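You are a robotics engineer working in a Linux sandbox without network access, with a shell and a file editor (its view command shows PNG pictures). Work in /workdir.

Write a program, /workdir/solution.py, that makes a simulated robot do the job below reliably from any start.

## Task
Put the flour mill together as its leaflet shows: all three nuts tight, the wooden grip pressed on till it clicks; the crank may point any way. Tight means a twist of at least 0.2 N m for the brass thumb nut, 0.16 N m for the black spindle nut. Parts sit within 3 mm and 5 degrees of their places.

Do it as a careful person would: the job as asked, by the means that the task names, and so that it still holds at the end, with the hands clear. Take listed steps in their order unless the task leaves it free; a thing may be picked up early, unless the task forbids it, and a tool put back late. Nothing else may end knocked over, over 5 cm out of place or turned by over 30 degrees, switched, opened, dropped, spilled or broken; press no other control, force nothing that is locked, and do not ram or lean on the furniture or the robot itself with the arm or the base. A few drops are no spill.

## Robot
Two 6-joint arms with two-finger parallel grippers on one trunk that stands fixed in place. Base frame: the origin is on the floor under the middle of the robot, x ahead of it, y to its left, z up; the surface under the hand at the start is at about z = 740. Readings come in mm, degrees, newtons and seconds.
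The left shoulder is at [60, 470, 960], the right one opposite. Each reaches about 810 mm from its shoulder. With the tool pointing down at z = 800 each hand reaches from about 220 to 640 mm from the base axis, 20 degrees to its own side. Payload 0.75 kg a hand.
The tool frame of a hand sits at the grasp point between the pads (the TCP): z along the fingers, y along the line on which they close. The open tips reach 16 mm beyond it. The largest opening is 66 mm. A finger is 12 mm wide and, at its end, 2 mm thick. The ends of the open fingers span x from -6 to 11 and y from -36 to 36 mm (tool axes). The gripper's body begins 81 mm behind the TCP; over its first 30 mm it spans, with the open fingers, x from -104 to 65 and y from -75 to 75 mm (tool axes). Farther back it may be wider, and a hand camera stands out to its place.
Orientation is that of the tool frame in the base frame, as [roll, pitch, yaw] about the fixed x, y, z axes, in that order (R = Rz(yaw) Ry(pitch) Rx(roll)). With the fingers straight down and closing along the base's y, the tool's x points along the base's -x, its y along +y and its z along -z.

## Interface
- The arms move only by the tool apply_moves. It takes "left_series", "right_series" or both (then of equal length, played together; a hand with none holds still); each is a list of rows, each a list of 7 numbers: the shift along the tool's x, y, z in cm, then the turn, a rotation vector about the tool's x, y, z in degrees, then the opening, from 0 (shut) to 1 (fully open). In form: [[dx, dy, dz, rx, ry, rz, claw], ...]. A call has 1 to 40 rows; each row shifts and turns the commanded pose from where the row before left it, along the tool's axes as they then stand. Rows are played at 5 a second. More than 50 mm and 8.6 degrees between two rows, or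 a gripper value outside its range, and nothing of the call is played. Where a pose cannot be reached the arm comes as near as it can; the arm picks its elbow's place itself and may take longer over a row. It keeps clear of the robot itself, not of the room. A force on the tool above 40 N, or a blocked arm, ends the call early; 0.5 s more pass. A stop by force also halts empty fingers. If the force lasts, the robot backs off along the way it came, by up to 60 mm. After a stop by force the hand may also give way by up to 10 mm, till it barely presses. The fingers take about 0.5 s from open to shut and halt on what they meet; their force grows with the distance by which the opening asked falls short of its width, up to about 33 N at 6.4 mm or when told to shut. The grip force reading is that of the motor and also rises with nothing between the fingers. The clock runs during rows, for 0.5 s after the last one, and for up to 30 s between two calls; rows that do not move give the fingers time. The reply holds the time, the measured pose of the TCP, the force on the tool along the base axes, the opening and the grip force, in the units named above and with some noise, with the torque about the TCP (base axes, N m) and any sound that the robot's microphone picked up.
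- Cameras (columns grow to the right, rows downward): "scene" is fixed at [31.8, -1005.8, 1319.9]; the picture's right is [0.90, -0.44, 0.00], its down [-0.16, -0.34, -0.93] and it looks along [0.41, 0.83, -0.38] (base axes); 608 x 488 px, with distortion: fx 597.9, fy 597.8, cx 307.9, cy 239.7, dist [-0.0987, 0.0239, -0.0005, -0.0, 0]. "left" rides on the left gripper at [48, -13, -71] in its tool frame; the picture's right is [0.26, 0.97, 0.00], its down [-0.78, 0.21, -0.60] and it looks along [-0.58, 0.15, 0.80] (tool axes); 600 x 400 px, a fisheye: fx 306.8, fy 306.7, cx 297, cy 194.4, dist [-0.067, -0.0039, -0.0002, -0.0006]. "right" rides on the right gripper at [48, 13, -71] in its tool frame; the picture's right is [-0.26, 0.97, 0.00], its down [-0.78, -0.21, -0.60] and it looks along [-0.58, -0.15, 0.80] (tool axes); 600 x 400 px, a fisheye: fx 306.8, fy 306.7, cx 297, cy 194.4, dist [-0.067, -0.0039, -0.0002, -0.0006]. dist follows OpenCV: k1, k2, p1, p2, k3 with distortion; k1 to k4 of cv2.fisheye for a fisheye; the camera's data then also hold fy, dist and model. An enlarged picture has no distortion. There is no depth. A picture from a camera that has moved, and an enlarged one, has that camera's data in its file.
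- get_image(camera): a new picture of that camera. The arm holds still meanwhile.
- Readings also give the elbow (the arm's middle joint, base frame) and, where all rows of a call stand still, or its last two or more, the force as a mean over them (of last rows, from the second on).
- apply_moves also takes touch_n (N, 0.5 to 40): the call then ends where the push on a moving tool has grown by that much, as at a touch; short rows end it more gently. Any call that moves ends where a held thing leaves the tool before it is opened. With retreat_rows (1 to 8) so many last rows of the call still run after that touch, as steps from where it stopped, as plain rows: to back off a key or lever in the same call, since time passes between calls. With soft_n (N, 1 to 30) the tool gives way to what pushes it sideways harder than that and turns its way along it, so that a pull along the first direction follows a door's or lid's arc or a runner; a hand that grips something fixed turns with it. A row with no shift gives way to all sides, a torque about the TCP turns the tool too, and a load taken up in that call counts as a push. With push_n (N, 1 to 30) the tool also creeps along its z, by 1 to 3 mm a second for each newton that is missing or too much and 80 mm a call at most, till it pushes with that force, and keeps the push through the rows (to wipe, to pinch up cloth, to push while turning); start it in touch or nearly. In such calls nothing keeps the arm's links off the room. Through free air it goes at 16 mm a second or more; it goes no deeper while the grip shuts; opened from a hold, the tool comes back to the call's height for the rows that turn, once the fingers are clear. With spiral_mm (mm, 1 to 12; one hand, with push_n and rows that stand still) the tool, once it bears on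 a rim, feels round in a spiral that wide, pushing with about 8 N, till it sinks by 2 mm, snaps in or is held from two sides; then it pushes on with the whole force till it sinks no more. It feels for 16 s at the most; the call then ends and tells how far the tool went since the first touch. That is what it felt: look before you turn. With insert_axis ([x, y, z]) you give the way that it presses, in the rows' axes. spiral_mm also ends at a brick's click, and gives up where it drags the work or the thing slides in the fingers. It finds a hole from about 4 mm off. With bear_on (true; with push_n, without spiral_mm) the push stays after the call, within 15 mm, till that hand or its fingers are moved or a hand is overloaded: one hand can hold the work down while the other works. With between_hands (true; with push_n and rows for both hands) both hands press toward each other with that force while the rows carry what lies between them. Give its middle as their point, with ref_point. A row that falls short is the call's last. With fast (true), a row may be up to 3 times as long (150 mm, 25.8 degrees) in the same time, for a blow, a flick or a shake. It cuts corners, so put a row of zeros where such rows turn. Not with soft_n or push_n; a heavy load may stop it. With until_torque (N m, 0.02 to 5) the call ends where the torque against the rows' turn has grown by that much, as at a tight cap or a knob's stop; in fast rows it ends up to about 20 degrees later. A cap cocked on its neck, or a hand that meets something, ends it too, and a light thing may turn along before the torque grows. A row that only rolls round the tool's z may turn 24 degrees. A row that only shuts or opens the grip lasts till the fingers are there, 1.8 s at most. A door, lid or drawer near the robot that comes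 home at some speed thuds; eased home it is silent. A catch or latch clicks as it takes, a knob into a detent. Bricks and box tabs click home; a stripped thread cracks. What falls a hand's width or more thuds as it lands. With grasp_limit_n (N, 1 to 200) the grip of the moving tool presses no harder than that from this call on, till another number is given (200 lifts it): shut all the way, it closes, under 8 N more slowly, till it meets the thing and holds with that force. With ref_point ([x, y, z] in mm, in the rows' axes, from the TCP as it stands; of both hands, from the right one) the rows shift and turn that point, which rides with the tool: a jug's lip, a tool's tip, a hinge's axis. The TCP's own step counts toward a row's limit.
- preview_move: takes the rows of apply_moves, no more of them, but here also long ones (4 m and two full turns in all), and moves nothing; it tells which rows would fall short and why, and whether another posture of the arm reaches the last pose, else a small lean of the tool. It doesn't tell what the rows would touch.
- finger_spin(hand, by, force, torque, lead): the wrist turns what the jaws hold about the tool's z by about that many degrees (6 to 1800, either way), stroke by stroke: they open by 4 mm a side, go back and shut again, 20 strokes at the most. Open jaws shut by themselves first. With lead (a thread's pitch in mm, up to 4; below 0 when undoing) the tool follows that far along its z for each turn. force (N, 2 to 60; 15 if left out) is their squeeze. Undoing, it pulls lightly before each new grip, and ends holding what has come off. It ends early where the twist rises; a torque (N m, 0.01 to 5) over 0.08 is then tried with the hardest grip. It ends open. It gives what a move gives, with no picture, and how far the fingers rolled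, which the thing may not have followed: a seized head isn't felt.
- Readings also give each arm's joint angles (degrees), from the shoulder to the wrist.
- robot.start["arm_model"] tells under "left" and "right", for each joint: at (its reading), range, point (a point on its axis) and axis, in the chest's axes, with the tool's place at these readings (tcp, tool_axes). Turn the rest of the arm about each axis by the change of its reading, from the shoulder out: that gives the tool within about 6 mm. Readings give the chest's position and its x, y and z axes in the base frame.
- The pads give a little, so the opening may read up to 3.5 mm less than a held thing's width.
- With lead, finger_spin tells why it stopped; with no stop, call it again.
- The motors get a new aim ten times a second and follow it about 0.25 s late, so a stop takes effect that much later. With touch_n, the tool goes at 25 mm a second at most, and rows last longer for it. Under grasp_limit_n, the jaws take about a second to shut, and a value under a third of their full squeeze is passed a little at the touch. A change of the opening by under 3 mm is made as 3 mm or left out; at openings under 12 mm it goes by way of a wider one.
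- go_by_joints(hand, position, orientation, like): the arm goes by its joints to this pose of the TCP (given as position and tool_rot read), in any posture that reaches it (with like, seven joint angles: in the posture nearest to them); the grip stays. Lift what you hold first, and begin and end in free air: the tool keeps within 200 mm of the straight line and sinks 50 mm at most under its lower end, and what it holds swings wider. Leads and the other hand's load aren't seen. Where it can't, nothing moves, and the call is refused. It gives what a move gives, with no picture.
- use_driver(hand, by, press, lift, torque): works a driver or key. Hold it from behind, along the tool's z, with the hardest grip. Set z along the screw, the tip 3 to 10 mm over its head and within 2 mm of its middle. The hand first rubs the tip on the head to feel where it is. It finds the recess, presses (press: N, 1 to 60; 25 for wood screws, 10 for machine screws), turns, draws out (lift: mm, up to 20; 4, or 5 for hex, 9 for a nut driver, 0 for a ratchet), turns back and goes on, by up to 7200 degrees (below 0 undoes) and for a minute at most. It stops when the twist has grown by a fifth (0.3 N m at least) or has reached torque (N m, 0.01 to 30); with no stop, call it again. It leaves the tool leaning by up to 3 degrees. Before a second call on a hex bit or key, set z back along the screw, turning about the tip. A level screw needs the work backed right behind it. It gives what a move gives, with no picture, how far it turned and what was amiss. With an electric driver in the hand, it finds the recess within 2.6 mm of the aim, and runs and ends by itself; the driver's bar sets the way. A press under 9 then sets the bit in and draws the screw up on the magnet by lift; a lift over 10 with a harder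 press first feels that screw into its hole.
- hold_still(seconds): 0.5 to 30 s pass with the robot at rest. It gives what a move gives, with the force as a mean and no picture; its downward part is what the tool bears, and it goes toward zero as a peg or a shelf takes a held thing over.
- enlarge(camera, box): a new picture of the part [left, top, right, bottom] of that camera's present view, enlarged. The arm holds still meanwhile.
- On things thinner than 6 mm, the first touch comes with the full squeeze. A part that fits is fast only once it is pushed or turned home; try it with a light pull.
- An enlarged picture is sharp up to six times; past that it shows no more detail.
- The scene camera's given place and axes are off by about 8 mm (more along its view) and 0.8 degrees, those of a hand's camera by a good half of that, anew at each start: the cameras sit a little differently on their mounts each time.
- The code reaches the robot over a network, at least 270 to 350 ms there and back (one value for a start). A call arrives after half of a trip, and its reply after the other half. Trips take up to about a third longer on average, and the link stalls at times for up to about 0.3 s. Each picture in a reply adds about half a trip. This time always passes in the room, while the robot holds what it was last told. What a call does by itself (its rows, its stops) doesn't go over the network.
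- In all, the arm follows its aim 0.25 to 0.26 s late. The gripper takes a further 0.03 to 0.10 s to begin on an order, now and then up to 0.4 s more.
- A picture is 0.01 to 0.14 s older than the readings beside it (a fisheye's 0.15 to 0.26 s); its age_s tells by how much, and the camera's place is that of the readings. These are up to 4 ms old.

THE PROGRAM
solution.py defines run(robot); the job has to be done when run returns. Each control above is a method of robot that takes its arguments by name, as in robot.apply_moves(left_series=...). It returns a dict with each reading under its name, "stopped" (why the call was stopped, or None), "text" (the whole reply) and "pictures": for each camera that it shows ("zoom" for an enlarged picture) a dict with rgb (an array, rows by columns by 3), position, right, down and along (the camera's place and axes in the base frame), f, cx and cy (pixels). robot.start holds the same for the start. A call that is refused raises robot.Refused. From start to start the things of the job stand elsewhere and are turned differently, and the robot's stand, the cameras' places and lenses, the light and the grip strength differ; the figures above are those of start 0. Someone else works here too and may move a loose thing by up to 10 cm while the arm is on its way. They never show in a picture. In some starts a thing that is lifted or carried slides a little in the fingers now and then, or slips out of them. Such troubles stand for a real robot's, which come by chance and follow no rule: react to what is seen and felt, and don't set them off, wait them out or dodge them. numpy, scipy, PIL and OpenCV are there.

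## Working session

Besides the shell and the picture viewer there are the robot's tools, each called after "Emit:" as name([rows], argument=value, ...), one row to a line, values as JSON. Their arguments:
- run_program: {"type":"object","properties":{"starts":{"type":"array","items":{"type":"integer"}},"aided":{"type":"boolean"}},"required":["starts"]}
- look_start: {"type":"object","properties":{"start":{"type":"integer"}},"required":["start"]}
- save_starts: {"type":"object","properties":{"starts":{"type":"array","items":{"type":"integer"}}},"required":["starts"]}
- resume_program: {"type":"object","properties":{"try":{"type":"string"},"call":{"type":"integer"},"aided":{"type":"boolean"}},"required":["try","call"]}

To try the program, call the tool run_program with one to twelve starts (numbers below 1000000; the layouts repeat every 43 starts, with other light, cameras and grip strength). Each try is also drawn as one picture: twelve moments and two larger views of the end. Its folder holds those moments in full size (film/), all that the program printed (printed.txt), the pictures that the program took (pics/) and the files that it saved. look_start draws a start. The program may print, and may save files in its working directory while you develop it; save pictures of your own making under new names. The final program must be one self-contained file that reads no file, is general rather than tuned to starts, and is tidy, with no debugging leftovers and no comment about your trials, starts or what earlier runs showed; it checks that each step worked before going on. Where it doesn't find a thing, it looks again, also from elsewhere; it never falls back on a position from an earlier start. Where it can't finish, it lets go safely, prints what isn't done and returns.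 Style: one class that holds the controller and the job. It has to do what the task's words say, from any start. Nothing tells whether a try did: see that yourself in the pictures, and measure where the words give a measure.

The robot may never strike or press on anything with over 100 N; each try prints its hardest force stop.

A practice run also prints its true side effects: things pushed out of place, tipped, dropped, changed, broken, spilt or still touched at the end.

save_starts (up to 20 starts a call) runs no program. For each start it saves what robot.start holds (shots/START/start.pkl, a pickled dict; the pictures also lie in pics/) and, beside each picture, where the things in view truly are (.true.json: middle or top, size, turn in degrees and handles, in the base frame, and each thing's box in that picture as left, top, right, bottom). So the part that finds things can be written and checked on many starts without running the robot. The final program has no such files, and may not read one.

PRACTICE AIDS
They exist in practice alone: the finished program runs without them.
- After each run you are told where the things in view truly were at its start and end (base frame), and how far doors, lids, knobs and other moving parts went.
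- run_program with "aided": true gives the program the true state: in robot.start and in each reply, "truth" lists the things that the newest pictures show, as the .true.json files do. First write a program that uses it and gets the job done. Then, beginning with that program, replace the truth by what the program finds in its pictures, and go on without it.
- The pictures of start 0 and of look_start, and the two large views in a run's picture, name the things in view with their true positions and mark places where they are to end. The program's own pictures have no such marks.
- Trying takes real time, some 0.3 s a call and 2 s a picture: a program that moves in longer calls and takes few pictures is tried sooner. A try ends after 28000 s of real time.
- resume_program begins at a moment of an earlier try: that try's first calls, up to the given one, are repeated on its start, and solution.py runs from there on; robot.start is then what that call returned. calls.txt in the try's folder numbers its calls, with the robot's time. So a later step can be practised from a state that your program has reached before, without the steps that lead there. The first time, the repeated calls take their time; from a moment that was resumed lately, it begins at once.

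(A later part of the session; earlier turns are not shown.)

```bash
cd /workdir && ls -la src dev && wc -l src/* && cat build.sh
```

```text
Arm hysteresis (cmd-q, deg): shoulder -1.7..-0.25, elbow -0.75..-0.15, others +-0.12; random scatter +-0.5 mm per call, slow creep at rest. "Someone" moves things when the hand approaches (seen: crank 30 mm).
Design: error-state Kalman filter over entities (tools, cameras, parts; parent+local pose), match(view,key)=grid search+edge refine per thing; idle hand = watcher camera at the mill.
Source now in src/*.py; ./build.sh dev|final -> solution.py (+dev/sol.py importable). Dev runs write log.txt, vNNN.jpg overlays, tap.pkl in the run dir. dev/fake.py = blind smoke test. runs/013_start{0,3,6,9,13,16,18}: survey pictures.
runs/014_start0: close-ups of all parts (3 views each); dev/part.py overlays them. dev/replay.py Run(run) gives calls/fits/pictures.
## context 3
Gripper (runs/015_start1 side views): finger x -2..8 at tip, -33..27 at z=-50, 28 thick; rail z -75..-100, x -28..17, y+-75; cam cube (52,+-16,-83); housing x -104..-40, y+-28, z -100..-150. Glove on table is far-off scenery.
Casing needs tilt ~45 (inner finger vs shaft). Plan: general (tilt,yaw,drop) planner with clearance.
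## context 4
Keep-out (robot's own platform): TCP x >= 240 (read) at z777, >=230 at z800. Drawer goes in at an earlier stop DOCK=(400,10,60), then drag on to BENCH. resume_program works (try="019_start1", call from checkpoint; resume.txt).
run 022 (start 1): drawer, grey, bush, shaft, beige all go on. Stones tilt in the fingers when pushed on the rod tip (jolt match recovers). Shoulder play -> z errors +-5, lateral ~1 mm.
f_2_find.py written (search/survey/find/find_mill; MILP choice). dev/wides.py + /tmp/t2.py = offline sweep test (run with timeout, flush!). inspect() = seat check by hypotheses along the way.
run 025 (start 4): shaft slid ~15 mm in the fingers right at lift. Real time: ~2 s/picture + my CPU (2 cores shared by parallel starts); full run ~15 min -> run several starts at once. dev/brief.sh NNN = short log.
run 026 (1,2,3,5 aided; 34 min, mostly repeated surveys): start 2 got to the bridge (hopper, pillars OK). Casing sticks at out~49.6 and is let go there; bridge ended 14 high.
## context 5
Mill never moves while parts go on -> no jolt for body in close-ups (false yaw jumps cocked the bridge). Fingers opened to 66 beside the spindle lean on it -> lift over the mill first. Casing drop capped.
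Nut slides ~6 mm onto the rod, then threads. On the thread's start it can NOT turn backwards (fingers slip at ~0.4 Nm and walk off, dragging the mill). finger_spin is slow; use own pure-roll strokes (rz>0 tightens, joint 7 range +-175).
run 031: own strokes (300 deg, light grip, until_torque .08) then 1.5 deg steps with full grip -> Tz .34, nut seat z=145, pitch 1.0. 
dev:
total 1544
drwxr-xr-x 2 agent agent    4096 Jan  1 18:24 .
drwxr-xr-x 8 agent agent    4096 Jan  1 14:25 ..
-rw-r--r-- 1 agent agent    2769 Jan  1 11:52 base0.py
-rw-r--r-- 1 agent agent    1714 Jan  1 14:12 bench.py
-rw-r--r-- 1 agent agent    1165 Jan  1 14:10 bench_make.py
-rwxr-xr-x 1 agent agent     207 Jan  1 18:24 brief.sh
-rw-r--r-- 1 agent agent  149317 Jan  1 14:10 cases.pkl
-rw-r--r-- 1 agent agent    4556 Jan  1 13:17 dims.py
-rw-r--r-- 1 agent agent     967 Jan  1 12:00 draw.py
-rw-r--r-- 1 agent agent    3575 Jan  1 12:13 exp_arm.py
-rw-r--r-- 1 agent agent    1680 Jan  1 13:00 fake.py
-rw-r--r-- 1 agent agent    1053 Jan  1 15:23 guess.py
-rw-r--r-- 1 agent agent    1384 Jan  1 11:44 kin.py
-rw-r--r-- 1 agent agent     893 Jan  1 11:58 load.py
-rw-r--r-- 1 agent agent     633 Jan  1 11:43 mont.py
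-rw-r--r-- 1 agent agent    1455 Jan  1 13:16 part.py
-rw-r--r-- 1 agent agent    2258 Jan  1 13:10 replay.py
-rw-r--r-- 1 agent agent    3913 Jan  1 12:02 shapes.py
-rw-r--r-- 1 agent agent   78173 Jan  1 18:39 sol.py
-rw-r--r-- 1 agent agent     249 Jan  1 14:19 state.py
-rw-r--r-- 1 agent agent    1151 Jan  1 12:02 truth.py
-rw-r--r-- 1 agent agent   13746 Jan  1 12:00 vision.py
-rw-r--r-- 1 agent agent   13746 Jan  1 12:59 vision_old.py
-rw-r--r-- 1 agent agent 1225729 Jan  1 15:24 wides.pkl
-rw-r--r-- 1 agent agent    1088 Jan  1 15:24 wides.py

src:
total 120
drwxr-xr-x 2 agent agent  4096 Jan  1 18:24 .
drwxr-xr-x 8 agent agent  4096 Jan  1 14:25 ..
-rw-r--r-- 1 agent agent  8435 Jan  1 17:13 a_geometry.py
-rw-r--r-- 1 agent agent  4080 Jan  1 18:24 b_parts.py
-rw-r--r-- 1 agent agent  4610 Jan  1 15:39 b_shapes.py
-rw-r--r-- 1 agent agent 11900 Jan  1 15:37 c_pictures.py
-rw-r--r-- 1 agent agent  4893 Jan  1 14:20 d_arms.py
-rw-r--r-- 1 agent agent 12484 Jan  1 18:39 e_core.py
-rw-r--r-- 1 agent agent  6252 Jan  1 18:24 f_1_plan.py
-rw-r--r-- 1 agent agent  6624 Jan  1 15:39 f_2_find.py
-rw-r--r-- 1 agent agent  3139 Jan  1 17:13 f_3_drag.py
-rw-r--r-- 1 agent agent 11466 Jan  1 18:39 f_4_parts.py
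-rw-r--r-- 1 agent agent  3171 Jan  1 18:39 f_5_nuts.py
-rw-r--r-- 1 agent agent  1119 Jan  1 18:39 f_6_job.py
-rw-r--r-- 1 agent agent   844 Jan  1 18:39 x_exp.py
-rw-r--r-- 1 agent agent  7830 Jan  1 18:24 z_dev.py
  212 src/a_geometry.py
   63 src/b_parts.py
   73 src/b_shapes.py
  229 src/c_pictures.py
  104 src/d_arms.py
  227 src/e_core.py
  104 src/f_1_plan.py
  115 src/f_2_find.py
   55 src/f_3_drag.py
  223 src/f_4_parts.py
   59 src/f_5_nuts.py
   29 src/f_6_job.py
   18 src/x_exp.py
  123 src/z_dev.py
 1634 total
#!/bin/bash
# ./build.sh dev|final
cd /workdir
cat src/a_geometry.py src/b_shapes.py src/b_parts.py src/c_pictures.py src/d_arms.py src/e_core.py $(ls src/f_*.py 2>/dev/null) > dev/sol.py
if [ "$1" = final ]; then cat dev/sol.py src/y_run.py > solution.py; else cat dev/sol.py src/z_dev.py src/x_exp.py > solution.py; fi
python3 -c "import ast;ast.parse(open('/workdir/solution.py').read())"
```

```bash
cd /workdir && cat src/b_parts.py src/f_6_job.py src/f_5_nuts.py
```

```text
BONES = {kind: skeleton(model) for kind, model in SHAPES.items()}


def part(kind, seat=(0, 0, 0), gates=(), width=0, spot=(0, 0, 0), period=0, on="body", way=Z, **special):
    """How a part is held and where it goes.

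    Its shape repeats every period degrees (0: round). The fingers close on width, over spot, whose z is how low they
    go. It comes to its seat on another part from along way, and enters something at each gate's distance from there.
    Where the fingers have no room it may slide home by itself, from as high as drop. A nut meets its thread that far
    out, and is tight at its torque.
    """
    usual = dict(tilts=(0, 15, 25, 35, 45), yaws=(0, 180), keyed=period, drop=0, thread=0, torque=0, least=0.5)
    return Record(kind=kind, seat=seat, gates=gates, width=width, spot=spot, period=period, on=on, way=way,
                  **{**usual, **special})


PARTS = {
    "body": part("body", period=360, least=0.6),
    "drawer": part("drawer", (-30, 0, 12), [106], 15, (-61, 0, 10), 360, way=0.017 * Z - X, yaws=[0], tilts=[11]),
    "grey stone": part("grey stone", (0, 0, 56), [134], 56, (0, 0, 4), drop=48, least=0.4),
    "bush": part("bush", (0, 0, 74), [116], 18, (0, 0, 1.5), drop=48),
    "shaft": part("shaft", (0, 0, 83), [107], 18, (0, 0, 62), 60, keyed=0, tilts=(25, 35, 45), drop=48),
    "beige stone": part("beige stone", (0, 0, -9), [105, 23], 56, (0, 0, 6), 60, "shaft", drop=32),
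    "casing": part("casing", (0, 0, 56), [134, 38], 11, (0, 34, 29), tilts=(45, 50, 55), drop=24),
    "hopper": part("hopper", (0, 0, 95), [95, 6], 2, (0, 50, 30), tilts=(0, 10, 20)),
    "pillar 1": part("pillar", (0, 64, 56), [102], 18, (0, 0, 68), drop=48),
    "pillar 2": part("pillar", (0, -64, 56), [102], 18, (0, 0, 68), drop=48),
    "bridge": part("bridge", (0, 0, 138), [41, 20], 30, (0, 0, -1), 180, yaws=[90]),
    "thumb nut 1": part("thumb nut", (0, 64, 145.5), [13], 26, (0, 0, 4), tilts=[0], thread=6, torque=0.2),
    "thumb nut 2": part("thumb nut", (0, -64, 145.5), [13], 26, (0, 0, 4), tilts=[0], thread=6, torque=0.2),
    "crank": part("crank", (0, 0, 84), [12], 27, (0, -24, 2), 360, "shaft", yaws=(90, -90), keyed=60),
    "spindle nut": part("spindle nut", (0, 0, 179), [11], 34, (0, 0, 5), tilts=[0], thread=6, torque=0.16),
    "grip": part("grip", (0, -76, 12), [18], 26, (0, 0, 22), on="crank", tilts=(0, 15, 25)),
}
HANDS = ("left", "right")
TABLE = 740
PAD = np.array([1.0, 0, 9])  # the point of the tool between the pads that takes a part
DOCK = (400, 10, 60)         # x, y and heading of the mill that leave room in front of it for the drawer
BENCH = (305, 0, 62)         # x, y and heading at which both hands reach the mill from straight above
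ROUNDS = [([(560, 170), (560, 310), (560, -170), (560, -310)], 400),  # spots to overlook, and from how far
          ([(x, side * y) for side in (1, -1) for x, y in ((640, 120), (640, 260), (500, 400), (470, 240), (470, 80))], 330),
          ([(300, side * y) for side in (1, -1) for y in (30, 170, 320)], 380)]


def overlap(first, second):
    """Whether two things, each with a kind and a pose, would take up the same room."""
    return norm(first.pose[:3, 3] - second.pose[:3, 3]) < 220 and any(
        distance(SHAPES[a.kind], carry(inv(a.pose) @ b.pose, BONES[b.kind])).min() < -1 for a, b in ((first, second), (second, first)))


def best_choice(guesses, kinds):
    """The guesses with the best scores in all, such that none overlap and no kind comes up more often than in kinds."""
    if not guesses:
        return []
    limits = [([guess.kind == kind for guess in guesses], kinds.count(kind)) for kind in SHAPES]
    limits += [([guess is a or guess is b for guess in guesses], 1) for a, b in combinations(guesses, 2)
               if overlap(a, b) or norm(a.pose[:2, 3] - b.pose[:2, 3]) < 20]
    rows, most = zip(*limits)
    taken = milp([0.3 - guess.score for guess in guesses], integrality=1, bounds=(0, 1),
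                 constraints=(np.array(rows, float), 0, most)).x
    return [guess for guess, share in zip(guesses, taken) if share > 0.5]



    # ------------------------------------------------------------ the job

    def put_on(self, name):
        """Brings a part to its seat, or a nut to its thread."""
        if self.missing([name]):
            raise SystemError("lost " + name)
            self.find(name)
        hand = self.grasp(name)
        if not self.arms[hand].taken.on_mill:
            self.places[name] = self.arms[hand].taken.pose
        self.lift(name, hand)
        out = self.inspect(name, self.place(name, hand))
        if out == np.inf:
            self.enter(name, None, self.pose(name), [0] * 6)
            self.items[name].lost = True
        if out > PARTS[name].thread + 2.5:
            raise Setback(f"the {name} is not in its place")

    def insist(self, step, *arguments):
        """Tries a step anew after each setback, up to six times."""
        for attempt in range(6):
            try:
                return step(*arguments)
            except Setback as setback:
                say(f"note {setback}")
                self.free_hands()
                if attempt == 5 or attempt > 1:
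                    raise

    # ------------------------------------------------------------ screwing

    def roll(self, hand, turn, rest=0, **options):
        """Rolls a hand about its own axis, clockwise from behind; tells whether it went all the way."""
        count, claw = int(abs(turn) / 23.9) + 1, self.arms[hand].opening / 66
        rows = [[0, 0, 0, 0, 0, float(turn) / count, claw]] * count + [[0] * 6 + [claw]] * rest
        self.note(self.robot.apply_moves(**{hand + "_series": rows}, **options))
        return not self.reply["stopped"]

    def straddle(self, name, hand, angle):
        """Opens the fingers, winds the wrist to an angle and centres it over a nut, as low as its seat allows."""
        part, arm = PARTS[name], self.arms[hand]
        self.squeeze(**{hand: part.width + 10})
        if not self.roll(hand, angle - arm.joints[5] * arm.axes[5] @ arm.tool[:3, 2]):
            raise Setback("the wrist was blocked")
        self.loosen(name, [0.1, 0.1, 1.5, 0, 0, 0])
        if not self.look(hand, name, [], ["body", "bridge"]):
            raise Setback(f"the {name} does not show on its rod")
        for _ in range(5):
            spot = carry(self.pose(part.on), [*self.items[name].pose[:2, 3], part.seat[2] + 21.5])
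            goal = pointing(spot, facing(self.pose(hand)))
            off = gap(self.pose(hand), goal)
            if norm(off[:2]) < 1.2 and abs(off[2]) < 2.5:
                break
            self.move({hand: [goal]}, 12)
        say("   nut", self.items[name].pose[:3, 3].round(1), "off", off[:3].round(1))

    def wrench(self, name, hand):
        """Turns a snug nut on in small steps with the hardest grip; tells whether it is then tight."""
        self.straddle(name, hand, -20)
        self.squeeze(**{hand: 0})
        twists = []
        while len(twists) < 20 and (len(twists) < 4 or max(twists) > 0.12):
            self.roll(hand, 1.5, 3)
            twists.append(-self.arms[hand].read[:3, 2] @ self.reply[hand + "_wrist_torque"])
            if twists[-1] > 1.65 * PARTS[name].torque:
                break
        say("   twists", np.round(twists, 2))
        return max(twists) > 1.35 * PARTS[name].torque

    def tighten(self, name):
        """Runs a nut down its thread stroke by stroke, with a light grip, and pulls it tight."""
        part, spot = PARTS[name], self.pose(name)[:3, 3]
        hand = min(HANDS, key=lambda hand: norm(spot - self.arms[hand].shoulder))
        self.arms[hand].opening = part.width + 10
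        self.travel(hand, pointing(spot + 55 * Z, bearing(spot - self.arms[hand].shoulder)), self.post(other(hand)))
        for stroke in range(14):
            self.straddle(name, hand, -150)
            self.squeeze(**{hand: part.width - 3.5})
            if (not self.roll(hand, 300, until_torque=0.08) or stroke > 8) and self.wrench(name, hand):
                self.squeeze(**{hand: part.width + 10})
                break
        else:
            raise Setback(f"the {name} does not get tight")
        self.withdraw(hand)
        self.items[name].pose[2, 3] = part.seat[2]
        if self.inspect(name, part.thread) > 2.5:
            raise Setback(f"the {name} is not down on its seat")
```

```bash
cd /workdir && cat src/f_4_parts.py
```

```text
    # ------------------------------------------------------------ picking

    def mounted(self):
        return [name for name in self.parts() if self.items[name].parent in PARTS]

    def check_hold(self, hand):
        arm = self.arms[hand]
        if arm.held and (arm.width < max(PARTS[arm.held].width - 6, 0.3) or "left the tool" in str(self.reply["stopped"])):
            raise Setback(f"the {arm.held} slipped out")

    def grasp(self, name):
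        """Closes a hand on a part; gives that hand."""
        part, (cost, hand, grasp) = PARTS[name], self.plan_pick(name)
        if cost > 400:
            raise Setback(f"the {name} cannot be taken where it is")
        arm = self.arms[hand]

        def above(lift):
            return flat(0, 0, lift) @ self.pose(name) @ grasp

        clear = self.bones(name)[:, 2].max() - carry(above(0), 16 * Z)[2] + 10
        arm.opening = 66
        self.travel(hand, above(clear + 50), self.post(other(hand)))
        for lift in (clear, 0):
            self.loosen(name, [1, 1, 0.3, 0, 0, bool(part.period)])
            if not self.look(hand, name) and name not in self.mounted():
                self.items[name].lost = True
                raise Setback(f"the {name} is not where it was")
            if not lift:
                self.squeeze(**{hand: part.width + (7 if name in self.mounted() else 20)})
            self.move({hand: [above(lift)]}, 12)
        for _ in range(2):
            if norm(gap(self.pose(hand), above(0))[:3]) > 1.5:
                self.move({hand: [above(0)]})
        self.squeeze(**{hand: 0})
        if not max(part.width - 5, 0.3) < arm.width < part.width + 5:
            raise Setback(f"the fingers missed the {name}")
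        held = inv(self.pose(hand)) @ self.pose(name)
        held[1, 3] = inv(grasp)[1, 3]
        arm.held, arm.taken = name, Record(pose=self.pose(name), hold=held, on_mill=name in self.mounted())
        self.enter(name, hand, held, [1, 0.7, 1, 1.5, 2, 2])
        return hand

    def lift(self, name, hand):
        """Lifts a grasped part off the table, or draws it off the mill, and sees how it sits in the fingers."""
        part, taken, shift = PARTS[name], self.arms[hand].taken, 25 * Z
        if taken.on_mill:
            way = self.pose("body")[:3, :3] @ part.way
            shift = way * (part.gates[0] + 16 - gap(taken.pose, self.seat(name, 0))[:3] @ way)
        self.move({hand: [flat(*shift) @ self.pose(hand)]}, 12)
        self.check_hold(hand)
        if not self.look(hand, name):
            raise Setback(f"the {name} does not show in the fingers")
        self.check_slide(name, hand)

    def check_slide(self, name, hand):
        slid = gap(inv(self.items[name].pose), inv(self.arms[hand].taken.hold))
        if norm(slid[:3]) > 8 or norm(slid[3:5]) > 22:
            raise Setback(f"the {name} slid in the fingers")

    def open_up(self, hand, top):
        """Lets the arm's strain go, opens the fingers and lifts them over a height."""
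        self.move({hand: [self.pose(hand)]})
        self.squeeze(**{hand: self.arms[hand].width + 7})
        self.arms[hand].held = None
        self.move({hand: [flat(0, 0, max(top - carry(self.pose(hand), 16 * Z)[2], 0) + 20) @ self.pose(hand)]}, 15)
        self.squeeze(**{hand: 66})

    def set_down(self, hand):
        """Puts a held part back where it stood on the table."""
        arm, name = self.arms[hand], self.arms[hand].held
        place = self.places[name]
        goal = place @ inv(self.items[name].pose)
        if lean(goal) < 120:
            goal = place @ inv(arm.taken.hold)
        if norm(gap(self.pose(hand), goal)[:2]) > 15:
            self.travel(hand, flat(0, 0, 25) @ goal)
        self.move({hand: [flat(0, 0, -1.5) @ goal]}, 8, contact=True)
        self.check_hold(hand)
        self.enter(name, None, place, [3, 3, 1.5, 0.05, 0.05, 5 * bool(PARTS[name].period)])
        self.open_up(hand, self.bones(name)[:, 2].max())

    def free_hands(self):
        """Leaves both hands open and empty after a setback."""
        for hand, arm in self.arms.items():
            try:
                self.check_hold(hand)
                if arm.held:
                    self.set_down(hand)
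            except Setback:
                self.enter(arm.held, None, self.pose(arm.held), [0] * 6)
                self.items[arm.held].lost, arm.held = True, None
            if arm.opening < 66:
                self.open_up(hand, carry(self.pose(hand), 16 * Z)[2] + 20)

    # ------------------------------------------------------------ placing

    def sight(self, name, hand, gate):
        """Measures a held part against the mill, with its own hand's camera and with the other one from the side."""
        self.loosen("body", [0.2, 0.2, 0.05, 0.01, 0.01, 0.05])
        self.loosen(name, [0.1, 0.1, 0.1, 0.2, 0.3, 0.1])
        rest = [key for key in self.mounted() if key != "drawer"]
        own = self.look(hand, name, ["body"], rest)
        side = self.look(other(hand), name, [], ["body", *rest], [self.seat(name, 0, gate)[:3, 3] - 30 * Z])
        if not own and not side:
            raise Setback(f"the {name} does not show in the fingers")
        self.check_slide(name, hand)

    def miss(self, name, yaw, out):
        """How far a part's leading end is from a place on its way to the seat: along that way, and across it."""
        part = PARTS[name]
        way, nose = self.pose("body")[:3, :3] @ part.way, -part.way * (BONES[part.kind] @ -part.way).max()
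        off = carry(self.pose(name), nose) - carry(self.seat(name, yaw, out), nose)
        return off @ way, norm(np.cross(off, way))

    def lag(self, name, yaw):
        """How far out of its seat the hindmost point of a part's leading end is."""
        part, bones = PARTS[name], BONES[PARTS[name].kind]
        front = bones[bones @ part.way < (bones @ part.way).min() + 5]
        return ((carry(inv(self.seat(name, yaw)) @ self.pose(name), front) - front) @ part.way).max()

    def lead(self, name, yaw, out, pace=8, contact=False, **options):
        """Leads a held part to that far out of its seat; tells how far out it then is."""
        hand = self.items[name].parent
        self.move({hand: [self.seat(name, yaw, out) @ inv(self.items[name].pose)]}, pace, rest=2, contact=contact, **options)
        self.check_hold(hand)
        return self.miss(name, yaw, 0)[0]

    def stir(self, name, yaw, size):
        """Bears lightly on a held part while it circles and rocks a little, so that it may find its way."""
        hand, way, out = self.items[name].parent, PARTS[name].way, self.miss(name, yaw, 0)[0]
        self.lead(name, yaw, out)
        self.play({hand: [self.seat(name, yaw + 2.5 * size * np.sin(1.5 * angle), out - min(angle * 2, 5))
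                          @ frame(size * np.sin(angle / 4) * carry(frame(turn=np.degrees(angle) * way), Y))
                          @ inv(self.items[name].pose) for angle in np.linspace(0, 4 * np.pi, 20)[1:]]}, contact=True)
        self.check_hold(hand)

    def line_up(self, name, hand, yaw, gate):
        """Brings a held part just short of a gate, in line with its seat."""
        if not 9 < self.miss(name, yaw, gate)[0] < 22:
            self.lead(name, yaw, gate + 11)
        self.sight(name, hand, gate)
        self.lead(name, yaw, gate + 4)
        self.sight(name, hand, gate)
        for _ in range(5):
            self.lead(name, yaw, gate + 2)
            if self.miss(name, yaw, gate + 2)[1] < 0.6:
                break
        say("   miss", np.round(self.miss(name, yaw, gate + 2), 2), gap(self.pose(name), self.seat(name, yaw, gate + 2)).round(2))

    def pass_gate(self, name, hand, yaw, gate):
        for attempt in range(4):
            self.line_up(name, hand, yaw, gate)
            self.lead(name, yaw, max(gate - 8, -2), 4, True)
            for size in (1 + 0.6 * attempt, 0):
                self.look(hand, name)
                say("   gate", gate, "lag %.1f" % self.lag(name, yaw))
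                if self.lag(name, yaw) < max(gate - 3, 3):
                    return
                if size:
                    self.stir(name, yaw, size)
        raise Setback(f"the {name} does not go on")

    def descend(self, name, yaw, goal):
        """Leads a held part on to that far out of its seat, or firmly home; tells how far out it ends."""
        for attempt in range(6):
            out = self.lead(name, yaw, goal or -2, 8, True, touch_n=22)
            say("   out", out)
            if out < (goal + 4 if goal else 0.8):
                break
            if out > 4:
                self.stir(name, yaw, 1 + 0.3 * attempt)
        return out

    def withdraw(self, hand):
        self.open_up(hand, max(self.bones(name)[:, 2].max() for name in ("body", *self.mounted())))
        self.travel(hand, self.post(hand))

    def place(self, name, hand):
        """Takes a held part to its seat and lets go; gives how far out of its seat it may be at most."""
        part = PARTS[name]
        self.look(other(hand), "body")
        yaw, drop = self.plan_place(name, hand, inv(self.items[name].pose))[1]
        self.travel(hand, self.seat(name, yaw, part.gates[0] + 16) @ inv(self.items[name].pose))
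        for gate in part.gates:
            if gate > drop:
                self.pass_gate(name, hand, yaw, gate)
        if name == "grip": self.yaw = yaw; self.checkpoint("on pin"); raise SystemError("stop")
        out = self.descend(name, yaw, drop + part.thread)
        self.enter(name, part.on, flat(*part.seat, yaw), [0.6, 0.6, 0.7, 0.4, 0.4, 3 * bool(part.period)])
        self.withdraw(hand)
        return max(out, 0) + 4

    def inspect(self, name, most):
        """How far out of its seat, up to the most given, both hands' cameras show a part; infinite if they don't."""
        part, item, views = PARTS[name], self.items[name], []
        seated, way = item.pose, self.pose(part.on)[:3, :3] @ part.way
        self.loosen("body", [0.3, 0.3, 0.05, 0.01, 0.01, 0.1])
        for hand in HANDS:
            ends = [self.bones(name) + out * way for out in (0, most)]
            views.append(self.shoot(hand, np.vstack([*ends, carry(self.pose("body"), level(oblong(-40, 40, -64, 64), 56))])))
            self.match(views[-1], "body", self.jolt("body"))

        def score(out, jolt):
            item.pose = nudge(seated, np.r_[out * part.way, 0, 0, 0])
            fits = [fit for fit in (self.fit(view, name, jolt)[0] for view in views) if fit and fit.count]
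            return np.average([merit(fit) for fit in fits], weights=[fit.count ** 0.5 for fit in fits]) if fits else 0

        cocked = np.array([2, 2, 2, 5, 5, 5 * bool(part.period)])
        cases = [(score(out, 0), out, 0 * cocked) for out in np.arange(0, most + 2, 2.5)]
        if max(case[0] for case in cases) < 0.7:
            cases += [(score(out, cocked) - 0.1, out, cocked) for out in np.arange(2, most + 5, 7)]
        say("   inspect", name, np.round([case[0] for case in cases], 2))
        best, out, jolt = max(cases, key=lambda case: case[0])
        item.pose = nudge(seated, np.r_[out * part.way, 0, 0, 0])
        if best < part.least:
            return np.inf
        self.loosen(name, jolt)
        for view in views:
            self.match(view, name)
        say("   seat", name, (item.pose[:3, 3] - part.seat).round(2), "lean %.1f yaw %.1f" % (lean(item.pose), heading(item.pose)))
        return max((item.pose[:3, 3] - part.seat) @ part.way, 0.6 * lean(item.pose))
```

```bash
cd /workdir && cat src/e_core.py src/f_1_plan.py
```

```text
class Setback(Exception):
    """A step did not work out."""


class MillAssembler:
    """Keeps a Kalman filter over arms, cameras and parts, and puts the mill together by it."""

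    def __init__(self, robot):
        self.robot, self.reply = robot, robot.start
        self.items, self.covariance, self.places = {}, np.zeros((0, 0)), {}
        self.arms = {hand: make_arm(robot.start, hand) for hand in HANDS}
        self.lenses = {camera: make_view(picture, camera + " camera") for camera, picture in robot.start["pictures"].items()}
        self.enter("scene camera", None, camera_pose(robot.start["pictures"]["scene"]), [8] * 3 + [0.7] * 3)
        for hand, arm in self.arms.items():
            self.enter(hand, None, None, FLAWS)
            self.enter(hand + " camera", hand, arm.mount, [4.5] * 3 + [0.4] * 3)
            self.enter(hand + " fingers", hand, np.eye(4), [0.2] * 3 + [0.1] * 3)
        self.note(robot.start)

    # ------------------------------------------------------------ what is where

    def enter(self, name, parent, pose, spread):
        """Starts afresh what is known of an item: its pose on its parent and the deviations of that."""
        if name in self.items:
            slots = self.items[name].slots
        else:
            slots = len(self.covariance) + np.arange(len(spread))
            self.covariance = np.pad(self.covariance, (0, len(spread)))
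        self.items[name] = Record(parent=parent, pose=pose, slots=slots, lost=False)
        self.covariance[slots] = self.covariance[:, slots] = 0
        self.loosen(name, spread)

    def loosen(self, name, spread):
        slots = self.items[name].slots
        self.covariance[slots, slots] += np.square(spread)

    def locate(self, name):
        """An item's pose in the base frame, and the twist that each unknown of the filter gives it."""
        item, twist = self.items[name], np.zeros((6, len(self.covariance)))
        if name in HANDS:
            arm = self.arms[name]
            pose = nudge(arm.read, arm.effects @ arm.flaws)
            twist[:, item.slots] = lever(np.eye(3), pose[:3, 3]) @ arm.effects
            return pose, twist
        parent, twist = self.locate(item.parent) if item.parent else (np.eye(4), twist)
        pose = parent @ item.pose
        twist[:, item.slots] += lever(parent[:3, :3], pose[:3, 3])
        return pose, twist

    def pose(self, name):
        return self.locate(name)[0]

    def parts(self):
        return [name for name in PARTS if name in self.items and not self.items[name].lost]

    def model(self, name):
        if name in PARTS:
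            return SHAPES[PARTS[name].kind]
        return fingers(round(self.arms[self.items[name].parent].width, 1))

    # ------------------------------------------------------------ seeing

    def shoot(self, camera, points=None, least=150):
        """A new picture, enlarged round these points of the base frame if any are given."""
        if points is None:
            picture = self.robot.get_image(camera=camera)["pictures"][camera]
        else:
            whole = self.lenses[camera]
            size = np.array(whole.rgb.shape[1::-1])
            pixels = project(whole, carry(inv(self.pose(camera + " camera")), points)).clip(0, size)
            half = np.clip((np.ptp(pixels, axis=0).max() + 30) / 2, least / 2, 160)
            middle = ((pixels.min(0) + pixels.max(0)) / 2).clip(half, size - half)
            box = [int(edge) for edge in (*(middle - half), *(middle + half))]
            picture = self.robot.enlarge(camera=camera, box=box)["pictures"]["zoom"]
        if camera in HANDS:
            self.track(camera, camera_pose(picture) @ inv(self.arms[camera].mount))
        return make_view(picture, camera + " camera")

    def screens(self, view, but):
        """All that may hide something in a view, as (shape, pose in the camera's frame, margin)."""
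        into = inv(self.pose(view.camera))
        things = [(self.model(name), into @ self.pose(name), -0.3) for name in self.parts() if name != but]
        for hand in HANDS:
            if view.camera != hand + " camera":
                things.append((gripper(round(self.arms[hand].width)), into @ self.pose(hand), 1.0))
            elif but != hand + " fingers":
                things.append((self.model(hand + " fingers"), into @ self.pose(hand), 1.0))
        return things

    def fit(self, view, name, jolt=0):
        """Fits an item to a picture as far as the filter, and a jolt, allow; also tells how its unknowns nudge the item."""
        (camera, camera_twist), (pose, twist) = self.locate(view.camera), self.locate(name)
        effects = inv(lever(camera[:3, :3], pose[:3, 3])) @ (twist - camera_twist)
        own = effects[:, self.items[name].slots] * jolt
        return align(view, self.model(name), inv(camera) @ pose, self.screens(view, name),
                     effects @ self.covariance @ effects.T + own @ own.T), effects

    def match(self, view, name, jolt=None):
        """Fits an item to a picture and, if its edges are there, learns from it; tells whether they were.

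        A jolt is how far the item may have moved since it was last seen; it counts only if it fits much better.
        """
        (fit, effects), least = self.fit(view, name), PARTS[name].least if name in PARTS else 0.5
        if not fit or name == "body" and fit.count < 60:
            return False
        if jolt is not None and merit(fit) < 0.75:
            wide = self.fit(view, name, jolt)[0]
            if wide.score >= least and merit(wide) > merit(fit) + 0.06 and wide.count > (400 if name == "body" else 70):
                self.loosen(name, jolt)
                fit = wide
        if fit.score >= least:
            gain = self.covariance @ effects.T @ inv(fit.basis).T
            self.covariance -= gain @ (np.eye(6) - fit.covariance) @ gain.T
            change = gain @ fit.unknowns
            for key, item in self.items.items():
                if key in HANDS:
                    self.arms[key].flaws += change[item.slots]
                else:
                    item.pose = nudge(item.pose, change[item.slots])
        return fit.score >= least

    def jolt(self, name):
        """How far a part may move unseen: a little in the fingers, more on the table, not at all on the mill."""
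        parent, turn = self.items[name].parent, 8 * bool(PARTS[name].period)
        return [7, 1, 7, 4, 12, 4] if parent in HANDS else None if parent else [8, 8, 0.5, 0, 0, turn]

    def look(self, camera, name, framed=(), also=(), spots=()):
        """Takes a picture, enlarged round what shows of a part, of the framed ones and round some points.

        Matches all these parts and the ones given also; tells whether the first, which alone may have moved, was seen.
        """
        lens, into = self.lenses[camera], inv(self.pose(camera + " camera"))
        points = [carry(self.pose(key), visible(lens, self.model(key), into @ self.pose(key), self.screens(lens, key), 2)[0])
                  for key in (name, *framed)]
        if not sum(map(len, points)):
            return False
        view = self.shoot(camera, np.vstack([*points, *spots]), 100)
        seen = self.match(view, name, None if self.items[name].parent == other(camera) else self.jolt(name))
        for key in (*framed, *also):
            self.match(view, key)
        return seen

    # ------------------------------------------------------------ moving

    def track(self, hand, read):
        arm, drift = self.arms[hand], self.items[hand].slots[DRIFT]
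        moved = gap(read, arm.read)
        kept = np.exp(-norm(moved[:3]) / 150 - norm(moved[3:]) / 40 - 0.005)
        arm.flaws[DRIFT] *= kept
        self.covariance[drift] *= kept
        self.covariance[:, drift] *= kept
        self.covariance[drift, drift] += (1 - kept ** 2) * FLAWS[DRIFT] ** 2
        arm.read, arm.joints = read, inverse(arm, read, arm.joints, 0 * FLAWS)
        arm.effects = forward(arm, arm.joints)[1]

    def note(self, reply):
        self.reply = reply
        for hand, arm in self.arms.items():
            arm.joints, arm.width = np.array(reply[hand + "_joint angles"])[MOTORS], reply[hand + "_width"]
            self.track(hand, reading(reply, hand))

    def play(self, paths, rest=1, contact=False, **options):
        """Leads each hand through its poses, a row each, with the play of the joints taken up beforehand.

        In contact, what an arm falls short by is kept as its strain; the next move in free air lets that go.
        """
        series, plans = {}, {}
        for hand, poses in paths.items():
            arm = self.arms[hand]
            joints, slack, rows = arm.joints, arm.slack, []
            aim = joints + slack + arm.strain
            for number, pose in enumerate(poses, 1):
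                ahead = inverse(arm, pose, joints, arm.flaws)
                joints, slack = ahead, np.clip(slack + 5 * (ahead - joints), -PLAY, PLAY)
                former, aim = aim, joints + slack + arm.strain * (1 if contact else 1 - number / len(poses))
                rows.append(gap(inv(forward(arm, former + SAG)[0]) @ forward(arm, aim + SAG)[0], np.eye(4)))
            series[hand], plans[hand] = np.array(rows), (arm.joints, aim, slack)
        pieces = np.ceil(np.max([np.maximum(norm(rows[:, :3], axis=1) / 48, norm(rows[:, 3:], axis=1) / 8.4)
                                 for rows in series.values()], 0)).astype(int).clip(1)
        series = {hand: np.vstack([np.repeat(rows / pieces[:, None], pieces, 0), np.zeros((rest, 6))]) / [10, 10, 10, 1, 1, 1]
                  for hand, rows in series.items()}
        for first in range(0, pieces.sum() + rest, 40):
            self.note(self.robot.apply_moves(**options, **{
                hand + "_series": [[*row, self.arms[hand].opening / 66] for row in rows[first:first + 40].tolist()]
                for hand, rows in series.items()}))
            upset = self.reply["stopped"] or "out of reach" in self.reply["text"]
            if upset:
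                break
        for hand, (before, aim, slack) in plans.items():
            arm = self.arms[hand]
            lag = 0 * aim if upset else aim - arm.joints
            sliding = (abs(slack) == PLAY) & (abs(arm.joints - before) > 0.3) & (not upset)
            arm.slack = np.where(sliding, slack, lag.clip(-PLAY, PLAY))
            arm.strain = (lag - arm.slack) * contact
        return not upset

    def route(self, hand, waypoints, pace):
        """Poses a row apart through the waypoints, easing in and out and kept within reach."""
        arm, corners = self.arms[hand], [self.pose(hand), *waypoints]
        marks = [0]
        for start, goal in zip(corners, waypoints):
            turn = 10 * norm(gap(blend(arm, start, goal, 0.1, 0), start)[3:])
            marks.append(marks[-1] + max(norm(gap(goal, start)[:3]) / pace, turn / 6.5, 1e-6))
        share, poses = np.linspace(0, 1, int(1.25 * marks[-1]) + 3)[1:], []
        for mark in marks[-1] * (share - np.sin(2 * np.pi * share) / (4 * np.pi) * min(1, 5 / (marks[-1] + 3))):
            leg = min(np.searchsorted(marks, mark), len(waypoints)) - 1
            start, goal, part = corners[leg], corners[leg + 1], (mark - marks[leg]) / (marks[leg + 1] - marks[leg])
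            pose = blend(arm, start, goal, part, (start + part * (goal - start))[:3, 3])
            for _ in range(3):
                sideways = flat(0, 0, 0, outward(arm, pose))[:3, 1]
                pose = nudge(pose, np.r_[0, 0, 0, 0.8 * sideways * max(wrist_state(arm, pose)[0] - 3, 0)])
            inward = (arm.shoulder - carry(pose, -WRIST * Z)) * [1, 1, 0]
            pose[:3, 3] += inward / norm(inward) * max(overreach(arm, pose) - 4, 0)
            poses.append(pose)
        return poses

    def move(self, goals, pace=30.0, **options):
        paths = {hand: self.route(hand, waypoints, pace) for hand, waypoints in goals.items()}
        count = max(map(len, paths.values()))
        return self.play({hand: [poses[int(np.ceil((k + 1) * len(poses) / count)) - 1] for k in range(count)]
                          for hand, poses in paths.items()}, **options)

    def squeeze(self, **openings):
        """Sets the opening of one hand or both, in mm."""
        for hand, opening in openings.items():
            self.arms[hand].opening = float(np.clip(opening, 0, 66))
        self.note(self.robot.apply_moves(**{hand + "_series": [[0] * 6 + [self.arms[hand].opening / 66]] * 2 for hand in openings}))

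    # ------------------------------------------------------------ planning

    def bones(self, name):
        return carry(self.pose(name), BONES[PARTS[name].kind])

    def obstacles(self, near, but=()):
        """The parts round a point, as their points in the base frame and their solids."""
        names = [name for name in self.parts() if name not in but and self.items[name].parent not in HANDS
                 and norm(self.bones(name)[:, :2] - near[:2], axis=1).min() < 200]
        return Record(points=np.vstack([np.zeros((1, 3)), *map(self.bones, names)]),
                      solids=[(self.model(name), inv(self.pose(name))) for name in names])

    def choose(self, hand, options, width, obstacles, floor):
        """The cheapest of (cost, tool poses, tag) once reach and clearance are counted in, as (cost, tag)."""
        arm, model, best = self.arms[hand], gripper(round(width)), (np.inf, None)
        corners = np.vstack([solid.corners for solid in model.solids])

        def awkward(pose):
            swing, (straight, roll) = abs(wrap(facing(pose) - outward(arm, pose))), wrist_state(arm, pose)
            return (swing * (0.03 + 0.001 * (180 - lean(pose))) + 5 * max(abs(roll) - 150, swing - 160, 0)
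                    + max(overreach(arm, pose) + 15, 0) ** 2 / 25 + max(straight + 5, 0) ** 2 / 3)

        def cramped(pose):
            spots = carry(pose, corners)
            room = min(distance(model, carry(inv(pose), obstacles.points)).min(), spots[8:16, 2].min() - floor + 6,
                       spots[32:, 2].min() - floor - 5,
                       *(distance(solid, carry(into, spots), True).min() for solid, into in obstacles.solids))
            return 0.15 * max(12 - room, 0) ** 2 + 30 * max(2.5 - room, 0)

        for cost, poses, tag in sorted(((cost + max(map(awkward, poses)), poses, tag) for cost, poses, tag in options),
                                       key=lambda option: option[0]):
            if cost >= best[0]:
                break
            worst = 0
            for pose in poses:
                worst = max(worst, cramped(pose))
                if cost + worst >= best[0]:
                    break
            else:
                best = cost + worst, tag
        return best

    def seat(self, name, yaw, out=0.0):
        """Where a part belongs, turned by yaw, or that far out along its way."""
        part = PARTS[name]
        return self.pose(part.on) @ flat(*(part.seat + out * part.way), yaw)

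    def plan_place(self, name, hand, grasp):
        """The best yaw of the seat for this grasp, and how far above the seat the fingers have to let go."""
        part = PARTS[name]
        options = [(0.4 * drop, [self.seat(name, yaw, out) @ grasp for out in (drop, drop + 20, drop + 45, part.gates[0] + 8)
                                 if out <= part.gates[0] + 8], (yaw, drop))
                   for yaw in np.arange(0, 360, part.keyed or 10) for drop in range(0, part.drop + 1, 4)]
        return self.choose(hand, options, part.width + 6, self.obstacles(self.pose("body")[:3, 3], [name]), self.pose("body")[2, 3])

    def plan_pick(self, name):
        """The hand, and the tool's pose in the part's frame, that suit both the picking and the placing best."""
        part, pose, plans = PARTS[name], self.pose(name), []
        obstacles = self.obstacles(pose[:3, 3], [name])
        for hand in HANDS:
            for tilt in part.tilts:
                for yaw in part.yaws:
                    rise = (16 - PAD[2]) * np.cos(np.radians(tilt)) + 6 * np.sin(np.radians(tilt))
                    grasp = pointing(part.spot + rise * Z, yaw, tilt) @ frame(-PAD)
                    turns = [flat(0, 0, 0, turn) @ grasp for turn in np.arange(0, 360, 10 if part.width > 50 else part.period or 10)]
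                    cost, turned_grasp = self.choose(hand, [(0.35 * tilt, [pose @ turn], turn) for turn in turns],
                                                     min(part.width + 20, 66), obstacles, self.bones(name)[:, 2].min())
                    plans.append((cost, hand, turned_grasp))
        best = (np.inf, None, None)
        for cost, hand, grasp in sorted(plans, key=lambda plan: plan[0]):
            if cost < best[0]:
                best = min(best, (cost + self.plan_place(name, hand, grasp)[0], hand, grasp), key=lambda plan: plan[0])
        return best

    def flight(self, hand, goal):
        """Waypoints that take a hand and its load to a goal, over all that stands on the way."""
        arm, start = self.arms[hand], self.pose(hand)
        load = carry(self.items[arm.held].pose, BONES[PARTS[arm.held].kind]) if arm.held else np.zeros((0, 3))
        load = np.vstack([load, [0, 0, 16]])
        hang = max(-(load @ pose[2, :3]).min() for pose in (start, goal))
        span = max(norm((load @ pose[:2, :3].T), axis=1).max() for pose in (start, goal))
        share = np.linspace(0, 1, int(norm(gap(goal, start)[:2]) / 30) + 2)
        spots = start[:3, 3] + share[:, None] * (goal - start)[:3, 3]
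        tops = np.vstack([self.bones(name) for name in self.parts() if name != arm.held] + [np.zeros(3)])
        aside = norm(tops[:, :2] - spots[:, None, :2], axis=2)
        needs = (tops[:, 2] - 1.2 * np.maximum(aside - max(span + 45, 110), 0)).max(1).clip(TABLE + 106) + hang + 20
        spots[:, 2] = np.maximum(spots[:, 2], needs)
        for k in range(1, len(spots) - 1):
            spots[k, 2] = max(spots[k, 2], min(spots[:k, 2].max(), spots[k:, 2].max()))
        return [blend(arm, start, goal, part, spot) for part, spot in zip(share, spots)] + [goal]

    def travel(self, hand, goal, also=None):
        """Takes a hand to a goal while the other may go to its own."""
        goals = {hand: goal} if also is None else {hand: goal, other(hand): also}
        if not self.move({hand: self.flight(hand, goal) for hand, goal in goals.items()}):
            self.check_hold(hand)
            if self.reply["stopped"]:
                raise Setback("the way was blocked")

    def post(self, hand):
        """Where an idle hand waits, with its camera on the mill."""
        centre, arm = self.pose("body")[:3, 3], self.arms[hand]
        return viewpoint(arm, centre + 150 * Z, bearing(centre - arm.shoulder), 30, 310)
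```

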